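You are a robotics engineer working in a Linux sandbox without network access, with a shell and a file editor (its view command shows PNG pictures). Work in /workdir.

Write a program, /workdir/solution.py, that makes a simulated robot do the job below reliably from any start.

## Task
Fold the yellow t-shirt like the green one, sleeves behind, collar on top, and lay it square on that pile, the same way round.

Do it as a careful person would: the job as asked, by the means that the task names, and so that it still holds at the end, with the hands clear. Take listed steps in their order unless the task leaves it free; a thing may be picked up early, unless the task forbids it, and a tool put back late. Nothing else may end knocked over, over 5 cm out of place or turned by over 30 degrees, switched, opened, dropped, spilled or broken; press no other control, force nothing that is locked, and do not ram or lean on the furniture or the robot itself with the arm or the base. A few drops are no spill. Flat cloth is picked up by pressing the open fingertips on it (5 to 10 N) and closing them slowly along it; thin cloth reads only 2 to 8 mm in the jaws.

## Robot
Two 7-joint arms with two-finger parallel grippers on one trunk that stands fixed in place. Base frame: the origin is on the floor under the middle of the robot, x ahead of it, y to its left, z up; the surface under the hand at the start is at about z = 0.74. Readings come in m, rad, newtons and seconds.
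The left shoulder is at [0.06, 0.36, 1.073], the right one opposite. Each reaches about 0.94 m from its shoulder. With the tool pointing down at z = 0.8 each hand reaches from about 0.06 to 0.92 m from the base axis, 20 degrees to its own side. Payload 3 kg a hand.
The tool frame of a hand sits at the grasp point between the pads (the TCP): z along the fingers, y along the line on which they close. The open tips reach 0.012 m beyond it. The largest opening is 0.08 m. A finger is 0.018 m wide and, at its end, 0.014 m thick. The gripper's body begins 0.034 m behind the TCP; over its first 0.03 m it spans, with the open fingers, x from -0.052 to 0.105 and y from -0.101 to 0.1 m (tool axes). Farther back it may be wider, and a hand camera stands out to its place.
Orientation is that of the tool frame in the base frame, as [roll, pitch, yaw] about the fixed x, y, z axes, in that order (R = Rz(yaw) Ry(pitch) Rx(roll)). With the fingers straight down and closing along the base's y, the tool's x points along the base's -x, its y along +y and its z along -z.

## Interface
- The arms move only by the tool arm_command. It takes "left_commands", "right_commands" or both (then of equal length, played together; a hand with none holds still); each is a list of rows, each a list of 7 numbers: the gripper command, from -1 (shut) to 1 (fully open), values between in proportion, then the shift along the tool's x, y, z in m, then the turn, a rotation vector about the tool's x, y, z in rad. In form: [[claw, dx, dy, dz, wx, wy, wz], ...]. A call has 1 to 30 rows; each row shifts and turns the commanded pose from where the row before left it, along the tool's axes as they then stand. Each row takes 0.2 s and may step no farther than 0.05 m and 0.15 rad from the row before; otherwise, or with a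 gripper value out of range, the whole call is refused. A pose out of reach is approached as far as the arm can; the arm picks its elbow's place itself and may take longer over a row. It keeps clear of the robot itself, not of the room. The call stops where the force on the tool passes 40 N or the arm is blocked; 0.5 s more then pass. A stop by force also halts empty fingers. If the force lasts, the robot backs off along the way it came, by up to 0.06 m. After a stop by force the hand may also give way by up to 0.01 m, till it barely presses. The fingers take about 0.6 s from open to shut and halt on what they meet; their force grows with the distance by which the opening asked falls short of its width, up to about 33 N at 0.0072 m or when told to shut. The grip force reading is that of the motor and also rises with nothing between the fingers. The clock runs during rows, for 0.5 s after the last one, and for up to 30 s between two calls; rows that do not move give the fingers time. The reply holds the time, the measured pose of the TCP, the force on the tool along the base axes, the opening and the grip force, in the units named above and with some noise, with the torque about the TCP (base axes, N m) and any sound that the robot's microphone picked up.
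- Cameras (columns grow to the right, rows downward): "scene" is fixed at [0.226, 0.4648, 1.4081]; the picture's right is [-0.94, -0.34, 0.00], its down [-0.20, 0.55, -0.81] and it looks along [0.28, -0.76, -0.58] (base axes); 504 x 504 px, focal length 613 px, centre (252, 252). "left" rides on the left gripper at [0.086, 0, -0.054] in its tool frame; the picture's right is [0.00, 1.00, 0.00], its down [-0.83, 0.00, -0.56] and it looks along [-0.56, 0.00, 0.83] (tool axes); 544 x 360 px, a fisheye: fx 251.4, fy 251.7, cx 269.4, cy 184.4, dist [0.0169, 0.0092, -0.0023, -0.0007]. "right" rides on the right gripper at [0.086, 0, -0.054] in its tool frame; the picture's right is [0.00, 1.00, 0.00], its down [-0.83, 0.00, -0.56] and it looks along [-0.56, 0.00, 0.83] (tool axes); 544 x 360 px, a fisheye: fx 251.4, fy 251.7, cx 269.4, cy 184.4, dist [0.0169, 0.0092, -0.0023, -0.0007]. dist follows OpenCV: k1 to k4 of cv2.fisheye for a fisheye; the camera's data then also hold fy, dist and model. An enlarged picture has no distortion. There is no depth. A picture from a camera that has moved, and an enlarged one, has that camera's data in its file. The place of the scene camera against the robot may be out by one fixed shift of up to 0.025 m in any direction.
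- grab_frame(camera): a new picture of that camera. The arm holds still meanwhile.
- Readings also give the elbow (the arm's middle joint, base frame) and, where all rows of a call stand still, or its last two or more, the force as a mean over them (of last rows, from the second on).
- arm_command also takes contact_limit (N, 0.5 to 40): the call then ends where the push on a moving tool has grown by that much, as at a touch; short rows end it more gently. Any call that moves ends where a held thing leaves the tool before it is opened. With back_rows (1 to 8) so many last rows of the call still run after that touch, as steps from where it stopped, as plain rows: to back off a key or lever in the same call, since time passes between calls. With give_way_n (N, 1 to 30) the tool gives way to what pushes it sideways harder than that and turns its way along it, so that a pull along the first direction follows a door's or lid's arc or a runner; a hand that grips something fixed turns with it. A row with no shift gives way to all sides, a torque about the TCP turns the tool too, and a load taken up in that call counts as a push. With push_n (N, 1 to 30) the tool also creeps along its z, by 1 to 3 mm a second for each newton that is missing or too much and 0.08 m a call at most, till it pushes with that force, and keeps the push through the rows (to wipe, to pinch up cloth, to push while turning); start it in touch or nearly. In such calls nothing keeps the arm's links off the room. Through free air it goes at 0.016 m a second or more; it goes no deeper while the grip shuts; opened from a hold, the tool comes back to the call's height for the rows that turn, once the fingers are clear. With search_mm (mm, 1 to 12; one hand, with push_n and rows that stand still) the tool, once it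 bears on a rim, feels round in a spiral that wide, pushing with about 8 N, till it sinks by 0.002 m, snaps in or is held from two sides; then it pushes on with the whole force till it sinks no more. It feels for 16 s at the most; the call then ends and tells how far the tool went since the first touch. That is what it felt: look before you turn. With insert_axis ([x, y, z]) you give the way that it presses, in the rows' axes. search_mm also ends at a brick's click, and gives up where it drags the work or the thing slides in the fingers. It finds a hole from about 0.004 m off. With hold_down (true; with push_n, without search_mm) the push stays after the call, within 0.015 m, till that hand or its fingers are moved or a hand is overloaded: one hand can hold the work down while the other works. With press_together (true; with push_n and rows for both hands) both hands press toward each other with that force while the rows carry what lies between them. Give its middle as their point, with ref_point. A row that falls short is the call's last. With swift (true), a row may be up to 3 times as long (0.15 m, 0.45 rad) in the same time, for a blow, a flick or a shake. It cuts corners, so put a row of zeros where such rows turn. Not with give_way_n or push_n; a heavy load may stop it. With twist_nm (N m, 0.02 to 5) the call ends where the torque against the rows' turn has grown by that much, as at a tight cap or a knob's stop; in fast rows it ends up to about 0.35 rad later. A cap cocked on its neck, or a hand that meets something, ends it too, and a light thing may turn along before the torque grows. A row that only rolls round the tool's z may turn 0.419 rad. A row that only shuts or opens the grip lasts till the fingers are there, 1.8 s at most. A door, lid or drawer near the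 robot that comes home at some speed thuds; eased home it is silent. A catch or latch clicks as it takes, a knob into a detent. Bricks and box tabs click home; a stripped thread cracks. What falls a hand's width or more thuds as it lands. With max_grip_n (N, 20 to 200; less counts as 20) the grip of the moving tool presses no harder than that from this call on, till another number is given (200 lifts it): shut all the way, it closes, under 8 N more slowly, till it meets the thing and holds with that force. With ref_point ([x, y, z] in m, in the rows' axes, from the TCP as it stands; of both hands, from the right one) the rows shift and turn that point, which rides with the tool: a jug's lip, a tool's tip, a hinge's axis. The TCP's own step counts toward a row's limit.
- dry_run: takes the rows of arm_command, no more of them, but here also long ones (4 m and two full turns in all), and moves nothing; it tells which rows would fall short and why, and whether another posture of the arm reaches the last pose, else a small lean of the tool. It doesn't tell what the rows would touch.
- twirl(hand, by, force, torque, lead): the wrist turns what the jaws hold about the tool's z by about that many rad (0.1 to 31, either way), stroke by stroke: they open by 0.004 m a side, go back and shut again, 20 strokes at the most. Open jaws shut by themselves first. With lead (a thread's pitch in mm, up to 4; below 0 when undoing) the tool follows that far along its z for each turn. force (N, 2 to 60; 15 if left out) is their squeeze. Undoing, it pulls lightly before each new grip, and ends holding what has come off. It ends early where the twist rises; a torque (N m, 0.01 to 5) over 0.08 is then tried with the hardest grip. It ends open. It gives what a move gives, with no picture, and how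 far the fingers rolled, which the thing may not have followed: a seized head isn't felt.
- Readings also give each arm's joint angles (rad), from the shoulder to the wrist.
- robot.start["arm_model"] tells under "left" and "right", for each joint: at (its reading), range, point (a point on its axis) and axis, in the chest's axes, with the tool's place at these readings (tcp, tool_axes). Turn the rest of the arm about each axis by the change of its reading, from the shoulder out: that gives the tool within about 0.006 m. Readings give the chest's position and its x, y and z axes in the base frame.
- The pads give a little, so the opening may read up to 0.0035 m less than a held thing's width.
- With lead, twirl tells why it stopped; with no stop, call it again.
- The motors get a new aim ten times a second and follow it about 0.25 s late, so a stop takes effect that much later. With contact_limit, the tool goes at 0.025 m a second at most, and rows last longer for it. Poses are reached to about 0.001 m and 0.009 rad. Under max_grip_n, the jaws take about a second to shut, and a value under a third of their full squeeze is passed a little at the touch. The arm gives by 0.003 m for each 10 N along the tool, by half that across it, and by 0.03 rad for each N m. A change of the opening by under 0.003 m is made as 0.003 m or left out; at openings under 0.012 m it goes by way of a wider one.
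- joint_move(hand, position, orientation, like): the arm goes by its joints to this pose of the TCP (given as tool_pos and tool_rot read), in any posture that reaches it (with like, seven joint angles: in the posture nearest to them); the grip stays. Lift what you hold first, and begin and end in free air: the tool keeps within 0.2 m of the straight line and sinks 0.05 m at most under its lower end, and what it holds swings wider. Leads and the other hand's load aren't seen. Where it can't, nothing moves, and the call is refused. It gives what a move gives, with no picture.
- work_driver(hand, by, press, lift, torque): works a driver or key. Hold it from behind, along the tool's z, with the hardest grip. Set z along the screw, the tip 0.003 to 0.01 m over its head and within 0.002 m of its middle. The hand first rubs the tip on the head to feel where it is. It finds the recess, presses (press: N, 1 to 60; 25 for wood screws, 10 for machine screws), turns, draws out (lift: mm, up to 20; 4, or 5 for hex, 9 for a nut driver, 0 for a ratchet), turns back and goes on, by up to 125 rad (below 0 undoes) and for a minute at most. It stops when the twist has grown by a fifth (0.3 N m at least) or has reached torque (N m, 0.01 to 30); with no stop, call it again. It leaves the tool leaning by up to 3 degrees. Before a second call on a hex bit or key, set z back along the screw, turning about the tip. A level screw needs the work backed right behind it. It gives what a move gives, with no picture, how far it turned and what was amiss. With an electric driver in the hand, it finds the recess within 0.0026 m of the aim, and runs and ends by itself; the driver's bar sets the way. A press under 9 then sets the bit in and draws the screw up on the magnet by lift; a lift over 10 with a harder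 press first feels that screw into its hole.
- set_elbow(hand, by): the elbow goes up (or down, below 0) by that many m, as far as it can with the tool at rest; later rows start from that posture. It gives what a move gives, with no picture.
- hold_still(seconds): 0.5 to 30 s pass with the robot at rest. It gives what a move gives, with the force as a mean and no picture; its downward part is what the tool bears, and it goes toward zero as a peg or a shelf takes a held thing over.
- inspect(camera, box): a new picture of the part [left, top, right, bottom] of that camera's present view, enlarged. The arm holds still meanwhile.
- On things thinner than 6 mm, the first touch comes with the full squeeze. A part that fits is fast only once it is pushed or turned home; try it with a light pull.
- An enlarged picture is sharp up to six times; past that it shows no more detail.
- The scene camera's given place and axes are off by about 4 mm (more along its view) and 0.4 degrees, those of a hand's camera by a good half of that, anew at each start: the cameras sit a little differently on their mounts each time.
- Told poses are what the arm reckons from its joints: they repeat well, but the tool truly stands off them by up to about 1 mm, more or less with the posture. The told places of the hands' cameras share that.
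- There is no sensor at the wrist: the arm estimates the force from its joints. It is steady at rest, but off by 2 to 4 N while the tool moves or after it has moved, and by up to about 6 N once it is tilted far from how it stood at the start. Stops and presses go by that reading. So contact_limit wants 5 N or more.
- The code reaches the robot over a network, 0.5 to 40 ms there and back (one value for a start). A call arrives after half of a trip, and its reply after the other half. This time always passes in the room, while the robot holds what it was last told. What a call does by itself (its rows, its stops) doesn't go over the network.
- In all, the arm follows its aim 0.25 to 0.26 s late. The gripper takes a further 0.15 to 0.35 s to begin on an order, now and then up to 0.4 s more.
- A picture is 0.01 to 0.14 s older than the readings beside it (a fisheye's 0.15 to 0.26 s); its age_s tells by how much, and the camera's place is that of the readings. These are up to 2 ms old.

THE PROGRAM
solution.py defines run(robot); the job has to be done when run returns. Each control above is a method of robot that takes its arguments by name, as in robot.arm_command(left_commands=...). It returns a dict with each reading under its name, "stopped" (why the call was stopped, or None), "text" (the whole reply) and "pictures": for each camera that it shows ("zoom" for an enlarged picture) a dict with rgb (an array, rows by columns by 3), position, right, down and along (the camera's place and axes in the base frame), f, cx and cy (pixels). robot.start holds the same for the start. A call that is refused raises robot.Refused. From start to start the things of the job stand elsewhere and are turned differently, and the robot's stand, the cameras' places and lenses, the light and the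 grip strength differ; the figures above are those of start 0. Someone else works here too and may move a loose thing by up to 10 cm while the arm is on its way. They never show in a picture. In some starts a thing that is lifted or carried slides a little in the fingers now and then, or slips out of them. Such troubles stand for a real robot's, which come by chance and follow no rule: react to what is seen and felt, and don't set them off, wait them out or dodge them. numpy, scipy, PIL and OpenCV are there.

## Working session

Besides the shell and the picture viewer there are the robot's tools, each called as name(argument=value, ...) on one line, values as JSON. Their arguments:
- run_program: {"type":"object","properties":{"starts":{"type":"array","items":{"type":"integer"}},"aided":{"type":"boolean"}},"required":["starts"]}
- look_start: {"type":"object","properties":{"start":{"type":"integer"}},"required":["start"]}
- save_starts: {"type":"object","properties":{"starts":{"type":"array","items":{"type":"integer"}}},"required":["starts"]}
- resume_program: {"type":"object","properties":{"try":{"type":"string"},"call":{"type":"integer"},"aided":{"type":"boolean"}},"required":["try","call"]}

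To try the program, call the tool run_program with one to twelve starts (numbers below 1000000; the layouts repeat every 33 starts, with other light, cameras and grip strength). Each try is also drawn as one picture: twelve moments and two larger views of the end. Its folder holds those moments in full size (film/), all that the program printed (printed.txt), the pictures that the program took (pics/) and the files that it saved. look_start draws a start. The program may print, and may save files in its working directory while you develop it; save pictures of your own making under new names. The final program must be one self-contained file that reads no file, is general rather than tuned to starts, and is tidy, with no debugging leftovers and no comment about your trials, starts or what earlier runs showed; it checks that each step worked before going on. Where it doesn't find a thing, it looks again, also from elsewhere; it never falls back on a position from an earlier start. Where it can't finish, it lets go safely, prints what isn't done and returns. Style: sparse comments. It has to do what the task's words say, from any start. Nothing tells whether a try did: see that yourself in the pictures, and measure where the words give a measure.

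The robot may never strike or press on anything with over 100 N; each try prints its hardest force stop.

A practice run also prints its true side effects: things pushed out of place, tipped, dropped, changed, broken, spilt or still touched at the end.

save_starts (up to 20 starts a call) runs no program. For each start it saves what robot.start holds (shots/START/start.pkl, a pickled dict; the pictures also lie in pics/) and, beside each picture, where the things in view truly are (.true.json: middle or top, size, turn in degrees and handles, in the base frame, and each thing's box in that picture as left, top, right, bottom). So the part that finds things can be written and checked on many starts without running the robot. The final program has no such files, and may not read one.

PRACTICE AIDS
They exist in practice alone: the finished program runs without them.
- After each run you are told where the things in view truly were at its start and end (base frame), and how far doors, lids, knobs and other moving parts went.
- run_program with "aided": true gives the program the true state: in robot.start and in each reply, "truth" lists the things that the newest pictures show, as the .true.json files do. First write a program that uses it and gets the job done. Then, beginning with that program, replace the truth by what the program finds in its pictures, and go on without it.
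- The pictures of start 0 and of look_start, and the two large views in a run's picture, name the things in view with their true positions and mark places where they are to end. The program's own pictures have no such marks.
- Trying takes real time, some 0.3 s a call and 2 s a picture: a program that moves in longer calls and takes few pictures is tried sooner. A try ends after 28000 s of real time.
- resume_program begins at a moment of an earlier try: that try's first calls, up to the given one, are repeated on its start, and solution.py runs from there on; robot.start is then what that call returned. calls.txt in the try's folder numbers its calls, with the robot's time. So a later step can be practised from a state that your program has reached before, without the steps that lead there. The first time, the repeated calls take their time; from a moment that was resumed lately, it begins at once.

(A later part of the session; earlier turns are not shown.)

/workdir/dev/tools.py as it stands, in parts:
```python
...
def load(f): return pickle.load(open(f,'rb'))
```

```bash
cd /workdir; sed -n 900,1270p dev/sol.py; echo ------; cat dev/rigid2.py
```

```text
def hold_and_lay(g, site, F, Q, front):
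    """Shakes the shirt out by the shoulders or by the hem at Q; returns its new heading and whether it is face up."""
    by_hem = Q[0, 0] > LENGTH / 2
    Q = min(Q, Q[::-1], key=lambda order: burden(F.out(order), 0.79))
    spots = line_spots(site, F.out(Q))
    if spots is None:
        return None
    gap = norm(Q[0] - Q[1])
    gap += np.clip(2 * HEM_CORNERS[0, 1] - gap, 0.004, 0.02) if by_hem else 0.004
    kept = np.c_[(HEM_CORNERS if by_hem else SHOULDERS)[:, 0], np.sign(Q[:, 1]) * gap / 2]
    grips = [kept * [1, 1 if front else -1]] if by_hem else [kept, kept * [1, -1]]
    P, length, angle, held = plan_lay(g, site, grips, *((0, [CREASE]) if by_hem else (LENGTH, [HEM_CORNERS, HEM_CORNERS[::-1]])))
    if pinch(g, spots):
        shake_and_lay(g, site, P, length)
        return angle, front == (held[0, 1] * kept[0, 1] > 0)
    return F.angle, front


def flatten(g, site, tries):
    """Gets the shirt flat and face up; returns the pinches on its near fold line."""
    laid, holds = None, []
    for attempt in tries:
        m, pics = view(g, site, "flat")
        top, top_fit = fit_pattern(m, TOP, laid and laid[0])
        angle = laid[0] if laid and top_fit < 0.6 else top.angle
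        hem, hem_fit = fit_pattern(m, BOTTOM, angle)
        neck = neckline(pics, top)
        front = neck is not None or bool(laid) and laid[1] and (top_fit < 0.6 or holds[-1] == TOP)
        off = top.into(hem.out([LENGTH, 0])) - [LENGTH, 0]
        bare, stray = misfit(m, top.out(PATTERN))
        note("fit top", top_fit, top.origin, np.degrees(top.angle), "hem", hem_fit, np.degrees(hem.angle), "off", off, "area", area(m), "bare/stray", 1e4 * bare, 1e4 * stray, "front", front)  #D
        hem_open = hem_fit > 0.42 and abs(wrap(hem.angle - angle)) < 0.4 and area(m) > 0.105
        aligned = hem_open and abs(wrap(hem.angle - top.angle)) < 0.15 and (np.abs(off) < [0.04, 0.035]).all()
        if aligned and neck is not None and top_fit > 0.55 and bare < 0.012 and top.axis[1] > 0:
            spots = line_spots(site, np.array([hem.out(CREASE[0]), top.out(CREASE[1] + [0, neck])]))
            if spots:
                return spots
        grips = [(TOP, top, shoulder_spots(m, top, (0.135, 0.115, 0.15)[holds.count(TOP) % 3]))] * int(top_fit > 0.5)
        if hem_open:
            grips.insert(0 if aligned or holds[-1:] == [TOP] else 1, (BOTTOM, hem, hem_spots(m, hem)))
        laid = None
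        for part, F, Q in grips if len(holds) < 6 else []:
            note("  hold", part, Q)  #D
            laid = hold_and_lay(g, site, F, Q, front)
            if laid:
                holds.append(part)
                break
        else:
            unfold(g, site, m, attempt)
            holds = []
    raise Trouble("the shirt would not lie flat")


# ---------------------------------------------------------------- tucking the sides under

def tuck_near_side(g, site, spots):
    """Hangs the shirt by its near fold line; drawn toward the robot, it comes to lie on the short flap."""
    gap = norm(spots["left"][0] - spots["right"][0]) + 0.008
    x, y = max(0.44, site.edge + 0.03), strip_place(site) + CREASE[1, 0]
    if not pinch(g, spots):
        raise Trouble("the near side could not be pinched")
    shake_and_lay(g, site, np.array([[x + FOLD - CREASE[0, 1], y + gap], [x, y]]), -FOLD - CUFF[1], 0)


def strip_sides(m, F, side, stations):
    return np.array([side * cloth_end(m, F, [s, 0], [0, side])[1] for s in stations])


def tuck_far_side(g, site):
    """Lifts the far fold line till its flap hangs free, and lays it down again on the flap."""
    for _ in range(3):
        m, pics = view(g, site, "one")
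        F, score = fit_pattern(m, WHOLE, np.pi / 2, folded(1))
        neck = neckline(pics, F)
        stations = np.linspace(0.09, 0.37, 5)
        sides = strip_sides(m, F, 1, stations)
        bare, stray = misfit(m, F.out(folded(1)))
        note("one", score, F.origin, np.degrees(F.angle), "sides", sides, "bare/stray cm2", 1e4 * bare, 1e4 * stray)  #D
        if neck is None or np.abs(sides - FOLD).max() > 0.025 or bare > 0.008 or stray > 0.002:
            raise Trouble("the first fold is untidy")
        near = np.polyval(np.polyfit(stations, sides, 1), CREASE[:, 0])
        widths = 2 * CREASE[:, 1]
        Q = np.c_[CREASE[:, 0], near - widths + 0.003]
        Q[0, 0] = cloth_end(m, F, [0.33, Q[0, 1]], [1, 0])[0] - LENGTH + CREASE[0, 0]
        spots = line_spots(site, F.out(Q))
        if spots is None:
            raise Trouble("the far side is out of reach")
        if pinch(g, spots):
            break
    else:
        raise Trouble("the far side could not be pinched")
    centre, facing, gap = stance(F.out(Q))

    def at(back, height, roll=0.0):
        legs = pair(centre, 0, facing, gap + 0.008, roll, (0, 0))
        return {h: ([*(p[:2] - (0.012 + k * back) * toward(facing)), TABLE + 0.022 + k * height], R)
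                for (h, (p, R, _)), k in zip(legs.items(), (0.85, 1))}
    g.route(at(0.02, 0.03), at(0.15, 0.145), {"rows": 3}, speed=0.15, slack=0.03)
    g.log("  up")  #D
    check_hold(g, HANDS)
    g.route(at(0.14, 0.125), at(0.065, 0.05, 0.1), at(0.018, 0.006, 0.25), at(0, 0, 0.3), speed=0.15, slack=0.03)
    g.log("  tucked")  #D
    site.shirt = F.out([LENGTH / 2, 0])
    release(g, HANDS, 0.015 * toward(facing))


def find_strip(g, site):
    """The frame of the strip on its middle line, and its mask."""
    m, pics = view(g, site, "strip")
    F, score = fit_pattern(m, WHOLE, np.pi / 2, folded(1, -1))
    stations = np.linspace(0.07, 0.38, 5)
    near, far = (strip_sides(m, F, side, stations) for side in (1, -1))
    slope, offset = np.polyfit(stations, (near - far) / 2, 1)
    F = Frame(F.out([0, offset]), F.angle + slope)
    neck = neckline(pics, F, TABLE + 0.01)
    bare, stray = misfit(m, F.out(folded(1, -1)), 0.015)
    note("strip", score, F.origin, np.degrees(F.angle), "widths", near + far, "bare/stray cm2", 1e4 * bare, 1e4 * stray)  #D
    if neck is None or abs(neck) > 0.02 or np.abs(near + far - 2 * PILE[1]).max() > 0.03 or bare > 0.0015 or stray > 0.0006:
        raise Trouble("the side folds are untidy")
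    return F, m


# ---------------------------------------------------------------- sliding the pile

def plan_stroke(site, goal):
    """The stroke that gets the pile nearest to the goal: hooking it toward the robot's middle, or pushing it away."""
    pile, angle = site.pile, facing_pile(site.pile)[0]
    need, options = goal - pile.origin, []
    for k in range(4):
        yaw, facing, hooked = angle - k % 2 * np.pi / 2, angle + k * np.pi / 2, k in (1, 2)
        R, gap = down(yaw, -0.2 if hooked else -0.38), (0.024, 0.017)[k % 2]
        for skew in np.linspace(-0.4, 0.4, 17):
            way = toward(facing + skew)
            start = pile.origin - (PILE[k % 2] + gap) / np.cos(skew) * way
            clear = start[1] > site.wall + max(0.034, 0.135 * abs(np.cos(yaw))) and start[0] > 0.36
            if clear and need @ way > 0.012 and span("right", [*start, 0.763], R) < STRETCH + 0.012:
                options.append((start, way, need @ way, (gap - 0.011) / np.cos(skew), R, yaw, TABLE + (0.024 if hooked else 0.0175)))
    return max(options, key=lambda option: option[2], default=None)


def stroke(g, site, goal):
    """Slides the pile toward the goal with two fingertips on one of its sides; tells whether there was one to use."""
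    plan = plan_stroke(site, goal)
    if plan is None:
        return False
    start, way, length, lead, R, yaw, z = plan
    note("stroke", start, way, length, np.degrees(yaw))  #D
    above = [start[0], max(start[1], site.wall + 0.16), 0.9]
    if start[1] < site.wall + 0.25:
        g.swing(above, R, [1.1, 0.7, -1.1, 2.3, 0.9, 0.7, -yaw - 0.6], -0.18)
    else:
        g.hurry({"right": ([*start, 1.0], R)}, {"right": (above,)})
    end = start + way * (length + lead)
    try:
        g.spare_wall(g.plan([{"right": ([*p, z],)} for p in (start, end)], 0.2, 1)[0])
        g.route({"right": ([*start + [0, 0.02 * (start[1] < site.wall + 0.1)], 0.83], R, claw_of(0.07))}, speed=0.15)
        g.route({"right": ([*start, 0.81],)}, {"right": ([*start, z],)}, speed=0.05, spin=0.5, contact_limit=12)
        g.log("  down")  #D
        g.route({"right": ([*end, z],)}, speed=0.05, contact_limit=20)
        g.log("  slid")  #D
        site.pile = Frame(site.pile.origin + length * way, site.pile.angle)
        g.route({"right": (g.pos("right") + [*-0.015 * way, 0.006],)})
    except Trouble:
        pass
    x, y, _ = g.pos("right")
    g.route({"right": ([x, y + 0.003, 0.87],)}, {"right": ([x, max(y, site.wall + 0.22), 0.92],)}, slack=0.03)
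    return True


def facing_pile(pile):
    """The heading of the hands over the pile, and 1 where the collar lies that way."""
    way = 1 if pile.axis[0] > 0 else -1
    return heading(way * pile.axis), way


def doubling(pile, gap):
    """Legs that hang the strip over the pile, lay its lower half, and bring the upper half back over it."""
    angle, way = facing_pile(pile)

    def at(s, height, roll):
        return pair(pile.out([s, 0]), PILE_TOP + height, angle, gap, way * roll, (-0.42, -0.06))
    return ([at(0.085, 0.425, 0)], [at(0.07, 0.395, 0), at(-0.11, 0.215, -0.2)],
            [at(-0.105 + 0.185 * np.sin(a), 0.02 + 0.185 * np.cos(a), -0.3) for a in np.radians([20, 40, 58, 72])]
            + [at(0.08, 0.056, -0.4), at(0.068, 0.036, -0.4)])


def strain(site, pile):
    """By how much the hands would be short of reach or of room at a pile in that place."""
    angle, _ = facing_pile(pile)
    poses = [pair(pile.out([s, 0]), PILE_TOP + z, angle, 0.18, roll, (-0.42, -0.06))
             for s, z, roll in ((0.085, 0.425, -0.6), (-0.11, 0.215, -0.2), (0.08, 0.036, -0.3))]
    return (max(0, *(span("left", *leg["left"][:2]) - STRETCH for leg in poses))
            + max(0, *(site.wall + 0.165 - leg["right"][0][1] for leg in poses)))


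def pile_goal(site, obstacle=None):
    """The nearest place for the pile that both hands reach and that is clear of the obstacle's points."""
    here = site.pile

    def cost(shift):
        pile = Frame(here.origin + shift, here.angle)
        over = max(0, min(site.edge + 0.005, corners(here)[:, 0].min()) - corners(pile)[:, 0].min())
        crowd = 0 if obstacle is None else max(0, 0.022 - off_pile(pile, obstacle).min())
        skew = abs(wrap(heading(shift) - facing_pile(here)[0] - np.pi / 2)) * shift.any()
        return norm(shift) + 10 * strain(site, pile) + 30 * (over + crowd) + 0.05 * (skew > 0.35)
    shifts = (np.array([a, b]) for a in 0.015 * np.arange(-12, 5) for b in 0.015 * np.arange(18))
    return here.origin + min((v for v in shifts if v @ toward(facing_pile(here)[0] - 0.35) <= 0), key=cost)


def strip_place(site):
    """The y for the collar that leaves room for the pile."""
    low = max(site.low, corners(Frame(pile_goal(site), site.pile.angle))[:, 1].max() + 0.012)
    return min(max(low + 0.06, -0.1), site.high - 0.015 - LENGTH)


def fetch_pile(g, site, F):
    """Slides the pile into the reach of both hands; tells whether it had to."""
    obstacle = F.out(rim(np.array([[-0.045, 0.1], [LENGTH, 0.1], [LENGTH, -0.1], [-0.045, -0.1]]))[0])
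    for k in range(5):
        meant = site.pile
        find_pile(g, site)
        if k == 0 and site.home:
            site.home = Frame(site.home.origin + site.pile.origin - meant.origin, site.home.angle)
        goal = pile_goal(site, obstacle)
        note("goal", goal, "strain", strain(site, site.pile))  #D
        if strain(site, site.pile) < 0.012 or k == 4:
            break
        site.home = site.home or site.pile
        if not stroke(g, site, goal):
            break
    if strain(site, site.pile) > 0.05:
        raise Trouble("the pile could not be brought within reach")


def find_stack(g, site):
    """The middle of the pile with whatever lies on it, or None."""
    seen = colours(over_pile(g, site, z=1.2), PILE_TOP + 0.005)
    for m in (seen["green"], seen["green"] | seen["yellow"]):
        m = biggest(opened(m, 3))
        if area(m) > 0.03 and np.abs(rectangle(m)[1] / 2 - PILE).max() < 0.025:
            return rectangle(m)[0].origin


def return_pile(g, site):
    """Slides the pile back to where it stood; returns how far from there it ends."""
    if site.home is None:
        return 0.0
    first, before = site.pile, find_stack(g, site)
    for _ in range(4):
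        if norm(site.home.origin - site.pile.origin) < 0.025 or not stroke(g, site, site.home.origin):
            break
        after = find_stack(g, site)
        if before is not None and after is not None:
            site.pile = Frame(first.origin + after - before, first.angle)
        note("back", site.pile.origin, "home", site.home.origin, before, after)  #D
    return norm(site.home.origin - site.pile.origin)


# ---------------------------------------------------------------- onto the pile

def lift_strip(g, site, P):
    """Peels the strip off the table by its shoulders and turns it to face the pile's way."""
    (centre, facing, gap), (final, way) = stance(P), facing_pile(site.pile)
    top = np.array([0.55, centre[1] + 0.24])
    beside = np.array([np.clip(site.pile.origin[0], 0.55, 0.62), site.pile.origin[1] + 0.2])
    g.route(*[pair(centre + along * (top - centre), z, facing + turned * (final - facing), gap + taut * TAUT)
              for along, z, turned, taut in ((0.1, 0.8, 0, 0.3), (0.45, 0.89, 0, 0.7), (0.75, 0.98, 0.15, 1), (1, 1.1, 0.5, 1), (1, 1.2, 0.8, 1))],
            speed=0.2, spin=0.8, slack=0.03)
    g.log("  hung")  #D
    check_hold(g, HANDS)
    g.route(pair((top + beside) / 2, 1.22, final, gap + TAUT), pair(beside, 1.22, final, gap + TAUT), speed=0.18, spin=0.8, slack=0.03)
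    g.log("  turned")  #D


def take_shoulders(g, site):
    """Pinches both shoulders of the strip; returns the two points."""
    for _ in range(3):
        F, m = find_strip(g, site)
        Q = np.array([[DEPTH, k * (strip_sides(m, F, k, [0.075])[0] - 0.013)] for k in (-1, 1)])
        P = F.out(Q)[::facing_pile(site.pile)[1]]
        centre, facing, gap = stance(P)
        note("  spots", Q)  #D
        g.hurry(pair(centre, 0.97, facing / 2, gap + 0.1, claw=claw_of(BITE)), pair(centre, 0.87, facing, gap + 0.02))
        if pinch(g, {h: (np.array(p[:2]), R) for h, (p, R, _) in pair(centre, 0, facing, gap).items()}, 0.032, TABLE + 0.003):
            return P
        g.hurry(pair(centre, 0.87, facing, gap + 0.02), pair(centre, 0.97, facing / 2, gap + 0.1))
    raise Trouble("the shoulders could not be pinched")


def stack(g, site):
    P = take_shoulders(g, site)
    gap = norm(P[0] - P[1])
    lift_strip(g, site, P)
    seen = pile_frame(biggest(opened(np.any([colours(g.picture(h, tag="turned"), PILE_TOP - 0.004)["green"] for h in HANDS], 0), 5)))
    note("  pile seen", seen and seen.origin, site.pile.origin)  #D
    if seen and norm(seen.origin - site.pile.origin) > 0.018:
        if site.home:
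            site.home = Frame(site.home.origin + seen.origin - site.pile.origin, site.home.angle)
        site.pile = seen
        if strain(site, seen) > 0.03:
            raise Trouble("the pile was moved out of reach")
    hang, lower, upper = doubling(site.pile, gap + TAUT)
    g.route(*hang, {"rows": 3}, speed=0.12, spin=0.8, slack=0.03)
    check_hold(g, HANDS)
    g.route(*lower, speed=0.13, slack=0.03)
    g.log("  lower")  #D
    [g.picture(h, tag="lower") for h in HANDS]  #D
    g.route(*upper, speed=0.13, slack=0.03)
    g.log("  upper")  #D
    [g.picture(h, tag="upper") for h in HANDS]  #D
    site.shirt = site.pile.origin
    release(g, HANDS, 0.015 * site.pile.axis)
    g.hurry({"left": (g.pos("left") + [0, 0.2, 0.2],), "right": (g.pos("right") + [0, 0.04, 0.15],)})


def flaw(g, site):
    """How far the packet's outline is from the pile's, at worst."""
    pic = over_pile(g, site, z=1.2)
    m = cloth_mask([pic], PILE_TOP + 0.012)
    if area(m) < 0.02:
        return 1.0
    Q = site.pile.into(GRID[m])
    edges = np.r_[Q.max(0) - PILE, -Q.min(0) - PILE]
    bare, stray = misfit(m, corners(site.pile), 0.02)
    neck = neckline([pic], Frame(site.pile.out([Q[:, 0].max(), 0]), site.pile.angle + np.pi), PILE_TOP + 0.02)
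    note("packet edges", edges, "bare/stray", 1e4 * bare, 1e4 * stray, "neck", neck, [t for t in g.robot.grab_frame(camera="right").get("truth") or [] if "t-shirt" in t["name"]])  #D
    return max(np.abs(edges).max(), 0.03 * (bare > 0.001))


def fold_and_stack(g, site, tries):
    tuck_near_side(g, site, flatten(g, site, tries))
    tuck_far_side(g, site)
    fetch_pile(g, site, find_strip(g, site)[0])
    stack(g, site)
    if flaw(g, site) > 0.025:
        return  #D
        raise Trouble("the shirt does not lie square on the pile")


def run(robot):
    g = Rig(robot)
    try:
        site = Site(g)
        find_pile(g, site)
    except Trouble as why:
        print(f"Not done, nothing was touched: {why}.")
        return
    tries = iter(range(20))
    problem = None
    for _ in range(8):
        try:
            fold_and_stack(g, site, tries)
            problem = None
            break
        except Trouble as why:
            problem = why
            note("TROUBLE", why)  #D
            let_go(g, site)
    return  #D
    try:
        off = return_pile(g, site)
        g.tuck_right()
        g.hurry({h: (None, None, 1.0) for h in HANDS} | {"left": ([0.4, 0.3, 1.2], outward("left"), 1.0)})
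        if off > 0.04:
            print(f"Not done: the pile is {100 * off:.0f} cm from where it stood.")
    except Trouble as why:
        let_go(g, site)
        print(f"Not done: the pile may not be back in its place: {why}.")
    g.log("end")  #D
    print(f"Not done: the shirt is not folded on the pile: {problem}." if problem else "The shirt lies folded on the pile.")
------


def run(robot):
    global TABLE, view, neckline, plan_lay, check_hold, pinch, PILE_TOP
    g = Rig(robot)
    site = Site(g)
    find_pile(g, site)
    st = {}
    TABLE, PILE_TOP = 0.82, 0.862
    check_hold = lambda *a: None
    pinch_pose.__defaults__ = (BITE, TABLE)
    def view(g, site, tag=""):
        x, y = site.shirt
        y = np.clip(y, site.wall + 0.38, 0.25)
        g.hurry({h: ([np.clip(x, 0.48, 0.62), y + SIDE[h] * 0.17, 1.17], outward(h), 1.0) for h in HANDS})
        return filled(st["F"].out(st["pat"])), []
    def neckline(pics, F, z=0):
        return 0.0 if st["front"] and not st.get("turned") else None
    real_plan = plan_lay
    def plan_lay(g, site, grips, free, then):
        P, length, angle, held = r = real_plan(g, site, grips, free, then)
        st["F"] = Frame(P[0] - held[0] @ Frame([0, 0], angle).axes, angle)
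        st["front"] = True if free == 0 else st["front"] == (held[0, 1] * grips[0][0, 1] > 0)
        st["turned"] = free != 0
        st["pat"] = np.c_[PATTERN[:, 0].clip(0.055), PATTERN[:, 1]] if free else PATTERN
        return r
    def pinch(g, spots, width=BITE, top=0):
        top = TABLE + 0.002
        g.hurry({h: ([*p, top + 0.12], R, -0.1) for h, (p, R) in spots.items()})
        g.route({h: ([*p, top + 0.014],) for h, (p, R) in spots.items()}, slack=0.03)
        g.log("  pinch")
        return True
    x, y = np.clip(site.edge + 0.42, 0.74, 0.83), min((site.low + site.high) / 2, site.low + 0.32)
    for k, front in ((1, True), (-1, False)):
        try:
            site.shirt = np.array([0.5, 0.1])
            g.hurry({h: ([0.5, y + SIDE[h] * 0.23, 0.9], outward(h), 1.0) for h in HANDS})
            spread(g, site)
            F = Frame([0, 0], k * 0.72)
            pat = np.vstack([HALF[:10], HALF[6:0:-1] * [1, -1]]) * [1, k]
            F = Frame(np.array([x, y]) - F.out(np.array([[0.436, 0.159 * k], [0.138, -0.243 * k]])).mean(0), F.angle)
            st.update(F=F, pat=pat, front=front, turned=False)
            spots = flatten(g, site, range(5))
            tuck_near_side(g, site, spots)
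            st.update(F=Frame([max(0.44, site.edge + 0.03) + FOLD, strip_place(site)], np.pi / 2), pat=folded(1))
            tuck_far_side(g, site)
            st.update(pat=folded(1, -1))
            if front:
                continue
            P = take_shoulders(g, site)
            real, site.pile = site.pile, Frame(pile_goal(site), site.pile.angle)
            lift_strip(g, site, P)
            TABLE, PILE_TOP = 0.74, 0.782
            hang, lower, upper = doubling(site.pile, norm(P[0] - P[1]) + TAUT)
            g.route(*hang, *lower, *upper[:-1], speed=0.2, slack=0.03)
            g.log("legs")
            g.hurry({"left": (g.pos("left") + [0, 0.2, 0.2],), "right": (g.pos("right") + [0, 0.04, 0.15],)})
        except Trouble as e:
            note("TROUBLE", e)
            let_go(g, site)
    g.log("end")
```

run_program(starts=[0,1,8,14,18,9,25,5], aided=true)

```text
start 0: the program ran to its end; ended at 131 s after 111 calls; force stops 0; side effects: none; picture: runs/024_start0/film.png
truly, at the start (base frame, m): yellow t-shirt middle [0.416, -0.048, 0.77], its own corners (two of the hem, then the upper outer ends) [[0.382, -0.034, 0.741], [0.395, 0.023, 0.742], [0.374, -0.013, 0.763], [0.45, -0.05, 0.741]], the middle of its top edge [0.454, 0.013, 0.743], 21% lying open; folded green t-shirt middle [0.417, -0.329, 0.771], turned -96.0 degrees; folded blue t-shirt middle [0.427, -0.332, 0.75], turned -99.0 degrees
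truly, at the end (base frame, m): yellow t-shirt middle [0.416, -0.048, 0.77], its own corners (two of the hem, then the upper outer ends) [[0.382, -0.034, 0.741], [0.395, 0.023, 0.742], [0.374, -0.013, 0.763], [0.45, -0.05, 0.741]], the middle of its top edge [0.454, 0.013, 0.743], 21% lying open; folded green t-shirt middle [0.417, -0.329, 0.771], turned -96.0 degrees; folded blue t-shirt middle [0.427, -0.332, 0.75], turned -99.0 degrees

start 1: the program ran to its end; ended at 123 s after 111 calls; force stops 0; side effects: none; picture: runs/024_start1/film.png
truly, at the start (base frame, m): yellow t-shirt middle [0.687, -0.162, 0.77], its own corners (two of the hem, then the upper outer ends) [[0.651, -0.166, 0.741], [0.635, -0.11, 0.742], [0.634, -0.151, 0.763], [0.718, -0.148, 0.741]], the middle of its top edge [0.691, -0.09, 0.743], 21% lying open; folded green t-shirt middle [0.641, -0.439, 0.771], turned -56.0 degrees; folded blue t-shirt middle [0.645, -0.434, 0.75], turned -58.0 degrees
truly, at the end (base frame, m): yellow t-shirt middle [0.687, -0.162, 0.77], its own corners (two of the hem, then the upper outer ends) [[0.651, -0.166, 0.741], [0.635, -0.11, 0.742], [0.634, -0.151, 0.763], [0.718, -0.148, 0.741]], the middle of its top edge [0.691, -0.09, 0.743], 21% lying open

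start 8: the program ran to its end; ended at 127 s after 110 calls; force stops 0; side effects: none; picture: runs/024_start8/film.png
truly, at the start (base frame, m): yellow t-shirt middle [0.669, -0.003, 0.77], its own corners (two of the hem, then the upper outer ends) [[0.633, 0.003, 0.741], [0.633, 0.062, 0.742], [0.62, 0.022, 0.763], [0.703, 0.003, 0.741]], the middle of its top edge [0.692, 0.065, 0.743], 21% lying open; folded green t-shirt middle [0.599, -0.378, 0.771], turned -101.0 degrees; folded blue t-shirt middle [0.609, -0.38, 0.75], turned -103.0 degrees
truly, at the end (base frame, m): yellow t-shirt middle [0.669, -0.003, 0.77], its own corners (two of the hem, then the upper outer ends) [[0.633, 0.003, 0.741], [0.633, 0.062, 0.742], [0.62, 0.022, 0.763], [0.703, 0.003, 0.741]], the middle of its top edge [0.692, 0.065, 0.743], 21% lying open

start 14: the program ran to its end; ended at 183 s after 140 calls; force stops 0; side effects: none; picture: runs/024_start14/film.png
truly, at the start (base frame, m): yellow t-shirt middle [0.574, -0.051, 0.77], its own corners (two of the hem, then the upper outer ends) [[0.547, -0.026, 0.741], [0.579, 0.023, 0.742], [0.547, -0.004, 0.763], [0.605, -0.065, 0.741]], the middle of its top edge [0.63, -0.006, 0.743], 21% lying open; folded green t-shirt middle [0.712, -0.358, 0.771], turned -112.0 degrees; folded blue t-shirt middle [0.721, -0.354, 0.75], turned -114.0 degrees
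truly, at the end (base frame, m): yellow t-shirt middle [0.574, -0.051, 0.77], its own corners (two of the hem, then the upper outer ends) [[0.547, -0.026, 0.741], [0.579, 0.023, 0.742], [0.547, -0.004, 0.763], [0.605, -0.065, 0.741]], the middle of its top edge [0.63, -0.006, 0.743], 21% lying open; folded green t-shirt middle [0.712, -0.358, 0.771], turned -112.0 degrees; folded blue t-shirt middle [0.721, -0.354, 0.75], turned -114.0 degrees

start 18: the program ran to its end; ended at 163 s after 134 calls; force stops 0; side effects: none; picture: runs/024_start18/film.png
truly, at the start (base frame, m): yellow t-shirt middle [0.766, -0.124, 0.77], its own corners (two of the hem, then the upper outer ends) [[0.734, -0.106, 0.741], [0.754, -0.051, 0.742], [0.729, -0.084, 0.763], [0.799, -0.13, 0.741]], the middle of its top edge [0.811, -0.067, 0.743], 21% lying open; folded green t-shirt middle [0.75, -0.384, 0.771], turned -100.0 degrees; folded blue t-shirt middle [0.76, -0.387, 0.75], turned -102.0 degrees
truly, at the end (base frame, m): yellow t-shirt middle [0.766, -0.124, 0.77], its own corners (two of the hem, then the upper outer ends) [[0.734, -0.106, 0.741], [0.754, -0.051, 0.742], [0.729, -0.084, 0.763], [0.799, -0.13, 0.741]], the middle of its top edge [0.811, -0.067, 0.743], 21% lying open

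start 9: the program ran to its end; ended at 184 s after 144 calls; force stops 0; side effects: none; picture: runs/024_start9/film.png
truly, at the start (base frame, m): yellow t-shirt middle [0.53, -0.094, 0.77], its own corners (two of the hem, then the upper outer ends) [[0.495, -0.084, 0.741], [0.502, -0.025, 0.742], [0.485, -0.063, 0.763], [0.565, -0.092, 0.741]], the middle of its top edge [0.561, -0.029, 0.743], 21% lying open; folded green t-shirt middle [0.543, -0.357, 0.771], turned -117.0 degrees; folded blue t-shirt middle [0.552, -0.353, 0.75], turned -119.0 degrees
truly, at the end (base frame, m): yellow t-shirt middle [0.53, -0.094, 0.77], its own corners (two of the hem, then the upper outer ends) [[0.495, -0.084, 0.741], [0.502, -0.025, 0.742], [0.485, -0.063, 0.763], [0.565, -0.092, 0.741]], the middle of its top edge [0.561, -0.029, 0.743], 21% lying open; folded green t-shirt middle [0.543, -0.357, 0.771], turned -117.0 degrees; folded blue t-shirt middle [0.552, -0.353, 0.75], turned -119.0 degrees

start 25: the program ran to its end; ended at 187 s after 144 calls; force stops 0; side effects: none; picture: runs/024_start25/film.png
truly, at the start (base frame, m): yellow t-shirt middle [0.604, -0.041, 0.77], its own corners (two of the hem, then the upper outer ends) [[0.567, -0.044, 0.741], [0.553, 0.013, 0.742], [0.55, -0.029, 0.763], [0.635, -0.027, 0.741]], the middle of its top edge [0.609, 0.031, 0.743], 21% lying open; folded green t-shirt middle [0.519, -0.384, 0.771], turned -96.0 degrees; folded blue t-shirt middle [0.529, -0.387, 0.75], turned -99.0 degrees; scrap tray middle [0.768, 0.525, 0.751], turned -90.0 degrees
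truly, at the end (base frame, m): yellow t-shirt middle [0.604, -0.041, 0.77], its own corners (two of the hem, then the upper outer ends) [[0.567, -0.044, 0.741], [0.553, 0.013, 0.742], [0.55, -0.029, 0.763], [0.635, -0.027, 0.741]], the middle of its top edge [0.609, 0.031, 0.743], 21% lying open; folded green t-shirt middle [0.519, -0.384, 0.771], turned -96.0 degrees

start 5: the program ran to its end; ended at 184 s after 143 calls; force stops 0; side effects: none; picture: runs/024_start5/film.png
truly, at the start (base frame, m): yellow t-shirt middle [0.526, -0.092, 0.77], its own corners (two of the hem, then the upper outer ends) [[0.489, -0.089, 0.741], [0.484, -0.031, 0.742], [0.475, -0.071, 0.763], [0.559, -0.083, 0.741]], the middle of its top edge [0.543, -0.022, 0.743], 21% lying open; folded green t-shirt middle [0.575, -0.316, 0.771], turned -74.0 degrees; folded blue t-shirt middle [0.585, -0.305, 0.75], turned -76.0 degrees
truly, at the end (base frame, m): yellow t-shirt middle [0.526, -0.092, 0.77], its own corners (two of the hem, then the upper outer ends) [[0.489, -0.089, 0.741], [0.484, -0.031, 0.742], [0.475, -0.071, 0.763], [0.559, -0.083, 0.741]], the middle of its top edge [0.543, -0.022, 0.743], 21% lying open; folded green t-shirt middle [0.575, -0.316, 0.771], turned -74.0 degrees; folded blue t-shirt middle [0.585, -0.305, 0.75], turned -76.0 degrees
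```

```bash
cd /workdir; for s in 0 1 8 14 18 9 25 5; do echo "=== $s"; grep -E "site|impossible|dry|TROUBLE|plan|!!|legs|end|hold|spots" runs/024_start$s/log.txt | cut -c1-260; done
```

```text
=== 0
site 0.238 -0.536 0.456 [0.42, -0.331] [0.421, -0.038]
  hold (0, 0.07) [[0.057, 0.135], [0.057, -0.135]]
  plan 0.035 [[0.857, 0.209], [0.72, -0.029]] 0.376 150.0
  hold (0.3, 1) [[0.422, 0.142], [0.422, -0.141]]
  plan 0.154 [[0.45, 0.287], [0.72, 0.188]] 0.423 70.0
  hold (0, 0.07) [[0.056, 0.135], [0.056, -0.135]]
  plan 0.035 [[0.857, 0.209], [0.72, -0.029]] 0.376 150.0
  hold (0.3, 1) [[0.422, 0.142], [0.422, -0.141]]
  plan 0.092 [[0.465, 0.316], [0.322, 0.067]] -0.423 150.0
   dry left hand would fall short: row 11, 12, 13, 14, 15, 16, 17, 18 (row 11: joint 1 at its end (1 is at the shoulder); short by 0.011 m and 0.017 rad; another posture of the arm reaches the last pose)
   !! [array([0.646, 0.097, 1.333]), array([ 0.502, -0.152,  1.333])] ['left hand out of reach, approached as far as the arm can: row 11 (row 11: joint 1 at its end (1 is at the shoulder); short by 0.01 m and 0.017 rad)']
TROUBLE a pose was out of reach
end t=131.3/218 | l [0.5  0.22 1.12] F[0.7, -1.3, 0.5] w0.0399 | r [ 0.33 -0.3   1.15] F[0.2, -0.6, 0.3] w0.0402 el -0.35 arm -0.484
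=== 1
site 0.428 -0.624 0.374 [0.651, -0.454] [0.698, -0.158]
  hold (0, 0.07) [[0.057, 0.135], [0.056, -0.135]]
  plan 0.081 [[0.84, 0.137], [0.84, -0.137]] 0.376 180.0
  hold (0.3, 1) [[0.422, 0.141], [0.422, -0.141]]
   impossible left hand would fall short: row 1 (row 1: the arm would meet the other arm; short by 0.042 m and 0.122 rad; another posture of the arm reaches the last pose)
  plan 0.527 [[0.832, 0.214], [0.881, -0.067]] 0.423 10.0
  hold (0, 0.07) [[0.056, 0.135], [0.056, -0.135]]
  plan 0.081 [[0.84, 0.137], [0.84, -0.137]] 0.376 180.0
  hold (0.3, 1) [[0.422, 0.141], [0.422, -0.141]]
  plan 0.281 [[0.707, 0.341], [0.426, 0.292]] -0.423 100.0
   dry left hand would fall short: row 13, 17 (row 13: the arm would meet the other arm; short by 0.031 m and 0.035 rad; another posture of the arm reaches the last pose) / right hand would fall short: row 14 
TROUBLE the arms would meet
end t=122.9/218 | l [0.5   0.221 1.12 ] F[0.1, -0.9, -0.6] w0.0401 | r [ 0.33  -0.3    1.149] F[-0.5, -1.1, -0.7] w0.0403 el -0.35 arm -0.48
=== 8
site 0.436 -0.534 0.46 [0.607, -0.382] [0.686, 0.009]
  hold (0, 0.07) [[0.057, 0.135], [0.057, -0.135]]
  plan 0.091 [[0.86, 0.177], [0.86, -0.097]] 0.376 180.0
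  hold (0.3, 1) [[0.422, 0.141], [0.422, -0.141]]
  plan 0.61 [[0.832, 0.214], [0.881, -0.067]] 0.423 10.0
  hold (0, 0.07) [[0.057, 0.135], [0.057, -0.135]]
  plan 0.091 [[0.86, 0.177], [0.86, -0.097]] 0.376 180.0
  hold (0.3, 1) [[0.422, 0.141], [0.422, -0.141]]
  plan 0.243 [[0.727, 0.381], [0.446, 0.332]] -0.423 100.0
   dry left hand would fall short: row 12, 16 (row 12: the arm would meet the other arm; short by 0.008 m and 0.017 rad; another posture of the arm reaches the last pose)
TROUBLE the arms would meet
end t=127.3/219 | l [0.5   0.22  1.121] F[-0.5, -0.2, 2.0] w0.0398 | r [ 0.33  -0.3    1.149] F[1.0, -1.3, 0.0] w0.0398 el -0.35 arm -0.47
=== 14
site 0.428 -0.53 0.46 [0.722, -0.366] [0.583, -0.047]
  hold (0, 0.07) [[0.057, 0.135], [0.056, -0.135]]
  plan 0.083 [[0.84, 0.197], [0.84, -0.077]] 0.376 180.0
  hold (0.3, 1) [[0.422, 0.141], [0.422, -0.141]]
  plan 0.62 [[0.832, 0.234], [0.881, -0.047]] 0.423 10.0
  hold (0, 0.07) [[0.056, 0.135], [0.056, -0.135]]
  plan 0.083 [[0.84, 0.197], [0.84, -0.077]] 0.376 180.0
  hold (0.3, 1) [[0.422, 0.141], [0.422, -0.141]]
  plan 0.216 [[0.707, 0.341], [0.426, 0.292]] -0.423 100.0
  spots [[0.04, -0.085], [0.04, 0.086]]
legs t=180.1/311 | l [ 0.685 -0.166  0.839] F[-0.3, -0.7, -1.4] w0.0364 | r [ 0.618 -0.34   0.838] F[-0.9, 0.9, 0.0] w0.0358 el -0.36 arm -0.491
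end t=182.5/315 | l [0.683 0.034 1.039] F[1.5, -0.6, -2.2] w0.0364 | r [ 0.618 -0.301  0.987] F[-1.1, -0.6, -0.1] w0.0358 el -0.35 arm -0.474
=== 18
site 0.522 -0.612 0.394 [0.759, -0.386] [0.783, -0.111]
  hold (0, 0.07) [[0.057, 0.135], [0.057, -0.135]]
  plan 0.215 [[0.403, 0.184], [0.355, -0.085]] -0.376 350.0
  hold (0.3, 1) [[0.421, 0.14], [0.421, -0.14]]
   impossible left hand would fall short: row 1, 2 (row 1: the arm would meet the other arm; short by 0.045 m and 0.14 rad; another posture of the arm reaches the last pose) / right hand would fall short: row 3, 4 (r
  plan 1.514 [[0.832, 0.214], [0.881, -0.067]] 0.423 10.0
  hold (0.3, 1) [[0.422, 0.141], [0.422, -0.14]]
   impossible left hand would fall short: row 1, 2 (row 1: the arm would meet the other arm; short by 0.052 m and 0.157 rad; another posture of the arm reaches the last pose) / right hand would fall short: row 3, 4 (
  plan 1.514 [[0.832, 0.214], [0.881, -0.067]] 0.423 10.0
  hold (0.3, 1) [[0.422, 0.141], [0.422, -0.14]]
   impossible left hand would fall short: row 1, 2 (row 1: the arm would meet the other arm; short by 0.045 m and 0.14 rad; another posture of the arm reaches the last pose) / right hand would fall short: row 3, 4 (r
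  plan 1.514 [[0.832, 0.214], [0.881, -0.067]] 0.423 10.0
  hold (0.3, 1) [[0.422, 0.141], [0.422, -0.14]]
   impossible left hand would fall short: row 1, 2 (row 1: joint 1 at its end (1 is at the shoulder); short by 0.154 m and 0.454 rad; another posture of the arm reaches the last pose) / right hand would fall short: r
  plan 1.514 [[0.832, 0.214], [0.881, -0.067]] 0.423 10.0
TROUBLE the shirt would not lie flat
  hold (0, 0.07) [[0.056, 0.135], [0.056, -0.135]]
  plan 0.215 [[0.403, 0.184], [0.355, -0.085]] -0.376 350.0
   dry left hand would fall short: row 2, 3, 4, 5, 6, 7, 8, 9 (row 2: joint 1 at its end (1 is at the shoulder); short by 0.005 m and 0.0 rad; another posture of the arm reaches the last pose)
   !! [array([0.413, 0.183, 0.842]), array([ 0.365, -0.087,  0.842])] ['left hand out of reach, approached as far as the arm can: row 2 (row 2: joint 1 at its end (1 is at the shoulder); short by 0.005 m and 0.0 rad)']
TROUBLE a pose was out of reach
end t=162.9/318 | l [0.5  0.22 1.12] F[0.0, -1.4, 1.2] w0.0403 | r [ 0.33 -0.3   1.15] F[-0.8, 2.6, -1.6] w0.0395 el -0.35 arm -0.467
=== 9
site 0.288 -0.58 0.41 [0.555, -0.359] [0.544, -0.086]
  hold (0, 0.07) [[0.058, 0.135], [0.057, -0.135]]
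  plan 0.036 [[0.83, 0.189], [0.737, -0.068]] 0.376 160.0
  hold (0.3, 1) [[0.422, 0.141], [0.422, -0.14]]
  plan 0.168 [[0.451, 0.286], [0.719, 0.189]] 0.423 70.0
  hold (0, 0.07) [[0.057, 0.135], [0.057, -0.135]]
  plan 0.036 [[0.83, 0.189], [0.737, -0.068]] 0.376 160.0
  hold (0.3, 1) [[0.422, 0.141], [0.422, -0.14]]
  plan 0.091 [[0.465, 0.315], [0.322, 0.068]] -0.423 150.0
  spots [[0.04, -0.086], [0.04, 0.085]]
legs t=178.5/299 | l [ 0.6   -0.25   0.838] F[-1.0, 0.3, 0.3] w0.0362 | r [ 0.517 -0.42   0.838] F[1.2, 1.9, 0.7] w0.036 el -0.34 arm -0.554
end t=183.7/307 | l [ 0.6   -0.049  1.036] F[-1.2, -0.5, -2.2] w0.0362 | r [ 0.517 -0.381  0.988] F[0.1, 2.1, -2.0] w0.036 el -0.28 arm -0.542
=== 25
site 0.336 -0.538 0.454 [0.525, -0.392] [0.615, -0.034]
  hold (0, 0.07) [[0.057, 0.135], [0.057, -0.135]]
  plan 0.033 [[0.8, 0.157], [0.8, -0.117]] 0.376 180.0
  hold (0.3, 1) [[0.422, 0.141], [0.422, -0.141]]
  plan 0.132 [[0.695, 0.255], [0.838, 0.008]] 0.423 30.0
  hold (0, 0.07) [[0.056, 0.135], [0.056, -0.135]]
  plan 0.033 [[0.8, 0.157], [0.8, -0.117]] 0.376 180.0
  hold (0.3, 1) [[0.422, 0.141], [0.422, -0.141]]
  plan 0.114 [[0.451, 0.259], [0.354, -0.01]] -0.423 160.0
  spots [[0.04, -0.086], [0.04, 0.085]]
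   dry left hand would fall short: row 6 (row 6: the arm would meet the other arm; short by 0.029 m and 0.157 rad; another posture of the arm reaches the last pose)
TROUBLE the arms would meet
end t=186.5/302 | l [0.5   0.219 1.12 ] F[-2.1, -2.6, -0.1] w0.04 | r [ 0.329 -0.3    1.15 ] F[1.3, 1.7, 0.5] w0.04 el -0.35 arm -0.504
=== 5
site 0.288 -0.534 0.458 [0.582, -0.323] [0.532, -0.085]
  hold (0, 0.07) [[0.057, 0.135], [0.056, -0.135]]
  plan 0.035 [[0.857, 0.209], [0.72, -0.029]] 0.376 150.0
  hold (0.3, 1) [[0.422, 0.142], [0.422, -0.141]]
  plan 0.276 [[0.487, 0.318], [0.736, 0.175]] 0.423 60.0
  hold (0, 0.07) [[0.057, 0.135], [0.057, -0.135]]
  plan 0.035 [[0.857, 0.209], [0.72, -0.029]] 0.376 150.0
  hold (0.3, 1) [[0.422, 0.142], [0.422, -0.141]]
  plan 0.097 [[0.465, 0.336], [0.322, 0.087]] -0.423 150.0
  spots [[0.04, -0.086], [0.04, 0.085]]
legs t=182.0/303 | l [ 0.625 -0.136  0.839] F[-0.7, -0.9, 0.2] w0.0361 | r [ 0.684 -0.316  0.838] F[-0.5, -0.8, 0.6] w0.0361 el -0.36 arm -0.484
end t=184.1/308 | l [0.625 0.064 1.039] F[-0.6, -0.2, 2.1] w0.0361 | r [ 0.684 -0.276  0.987] F[-0.5, -1.1, 1.0] w0.0361 el -0.34 arm -0.463
```

```bash
cd /workdir; python3 -c "
import pickle,numpy as np
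s=pickle.load(open('shots/0/start.pkl','rb'))
for h in ('left','right'):
    m=s['arm_model'][h]
    print(h)
    for k in m: print(' ',k,np.round(np.array(m[k]),3).tolist())
"; tail -22 runs/024_start0/calls.txt | cut -c1-200; ls runs/024_start0 | head -50; grep -n "" runs/024_start25/log.txt | tail -22 | cut -c1-220
```

```text
left
  at [0.364, -0.05, 0.084, 2.056, 0.005, 1.136, 0.447]
  range [[-2.862, 2.862], [-1.728, 1.728], [-2.862, 2.862], [0.105, 3.037], [-2.862, 2.862], [-0.576, 3.124], [-3.648, 2.077]]
  point [[0.06, 0.36, 0.0], [0.06, 0.36, 0.0], [0.045, 0.366, 0.316], [0.119, 0.33, 0.32], [0.465, 0.164, 0.233], [0.465, 0.164, 0.233], [0.544, 0.126, 0.126]]
  axis [[0.0, 0.0, -1.0], [0.356, 0.934, 0.0], [0.047, -0.018, -0.999], [0.434, 0.901, 0.004], [-0.818, 0.392, 0.421], [0.432, 0.902, 0.0], [0.0, -0.0, 1.0]]
90 113.5 s dry_run
91 113.5 s dry_run
92 116.2 s arm_command
93 116.2 s dry_run
94 117.3 s arm_command
95 117.4 s dry_run
96 120.7 s arm_command
97 120.7 s dry_run
98 121.8 s arm_command
99 121.9 s dry_run
100 122.8 s arm_command
101 122.8 s dry_run
102 123.7 s arm_command
103 123.7 s dry_run
104 125.9 s arm_command
105 125.9 s dry_run
106 127.6 s arm_command
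107 127.6 s dry_run
108 128.6 s arm_command
109 128.6 s dry_run
110 129.5 s arm_command
111 131.3 s joint_move
calls.txt
film
film.png
log.txt
pics
printed.txt
solution.py
v001_site_l.pkl
v002_site_r.pkl
v003_pile_r.pkl
v004_pile_rz.pkl
35:  laid t=119.7/189 | l [0.79  0.157 0.843] F[-1.6, 0.2, 0.4] w0.0359 | r [ 0.788 -0.116  0.842] F[-0.3, 1.3, -0.3] w0.0359 el -0.28 arm -0.395
36:fit top 0.326 [0.82, -0.071] 170.061 hem 0.924 -180.0 off [-0.03, -0.02] area 0.137 bare/stray 200.4 134.76 front True
37:  hold (0.3, 1) [[0.422, 0.141], [0.422, -0.141]]
38:  plan 0.114 [[0.451, 0.259], [0.354, -0.01]] -0.423 160.0
39:  pinch t=127.0/203 | l [0.436 0.16  0.836] F[-1.5, 0.1, 1.8] w0.0359 | r [ 0.437 -0.122  0.836] F[0.7, 1.0, 1.1] w0.0363 el -0.3 arm -0.441
40:  hung t=132.0/211 | l [0.622 0.107 1.331] F[-2.7, -1.7, 1.0] w0.0359 | r [ 0.525 -0.16   1.333] F[0.1, 1.3, 0.6] w0.0363 el -0.33 arm -0.45
41:  laid t=138.5/221 | l [0.46  0.256 0.844] F[-2.2, -1.9, 1.7] w0.0359 | r [ 0.361 -0.012  0.843] F[2.6, -1.2, -0.2] w0.0363 el -0.26 arm -0.361
42:fit top 0.891 [0.801, -0.02] 160.028 hem 0.859 160.062 off [0.002, -0.0] area 0.148 bare/stray 0.0 0.0 front True
43:  pinch t=148.5/236 | l [0.385 0.036 0.836] F[-3.5, 0.4, 2.4] w0.0366 | r [ 0.724 -0.095  0.836] F[0.2, 0.2, 0.5] w0.0355 el -0.26 arm -0.428
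44:  hung t=151.9/241 | l [0.605 0.308 1.21 ] F[-1.9, -1.7, 1.3] w0.0366 | r [ 0.598 -0.061  1.21 ] F[0.4, 0.0, -0.4] w0.0355 el -0.29 arm -0.403
45:  laid t=156.5/248 | l [0.457 0.318 0.842] F[-3.3, -0.1, 0.9] w0.0366 | r [ 0.45  -0.055  0.842] F[2.8, 0.4, 0.3] w0.0355 el -0.24 arm -0.346
46:one 0.838 [0.536, -0.1] 89.979 sides [0.098, 0.098, 0.098, 0.098, 0.098] bare/stray cm2 0.0 0.0
47:  pinch t=165.5/263 | l [0.615 0.31  0.836] F[-3.4, -1.9, 0.9] w0.0363 | r [ 0.629 -0.052  0.836] F[0.0, 0.3, 0.1] w0.0363 el -0.19 arm -0.413
48:  up t=168.3/268 | l [0.477 0.308 0.966] F[-3.7, 0.6, 0.9] w0.0363 | r [ 0.467 -0.062  0.987] F[-0.1, 1.2, 0.2] w0.0363 el -0.32 arm -0.426
49:  tucked t=170.9/273 | l [0.603 0.313 0.842] F[-2.8, -0.3, 0.7] w0.0363 | r [ 0.617 -0.058  0.841] F[-2.0, 0.1, 0.0] w0.0363 el -0.19 arm -0.307
50:strip 0.843 [0.537, -0.099] 90.008 widths [0.197, 0.197, 0.197, 0.197, 0.197] bare/stray cm2 0.0 0.0
51:  spots [[0.04, -0.086], [0.04, 0.085]]
52:   dry left hand would fall short: row 6 (row 6: the arm would meet the other arm; short by 0.029 m and 0.157 rad; another posture of the arm reaches the last pose)
53:TROUBLE the arms would meet
54:   swivel 0.008 2 0.035 [0.686, -0.044, -0.168, 1.709, -0.007, 1.477, -1.049]
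55:   swing [0.017, -0.941, 0.147, 2.637, 0.117, 1.442, -0.414]
56:end t=186.5/302 | l [0.5   0.219 1.12 ] F[-2.1, -2.6, -0.1] w0.04 | r [ 0.329 -0.3    1.15 ] F[1.3, 1.7, 0.5] w0.04 el -0.35 arm -0.504Traceback (most recent call last):
    return bound(*args, **kwds)
numpy._core._exceptions._UFuncOutputCastingError: Cannot cast ufunc 'multiply' output from dtype('float64') to dtype('bool') with casting rule 'same_kind'

During handling of the above exception, another exception occurred:

Traceback (most recent call last):
  File "<string>", line 7, in <module>
    for k in m: print(' ',k,np.round(np.array(m[k]),3).tolist())
                            ~~~~~~~~^^^^^^^^^^^^^^^^^^
numpy._core._exceptions._UFuncOutputCastingError: Cannot cast ufunc 'multiply' output from dtype('float64') to dtype('bool') with casting rule 'same_kind'
```

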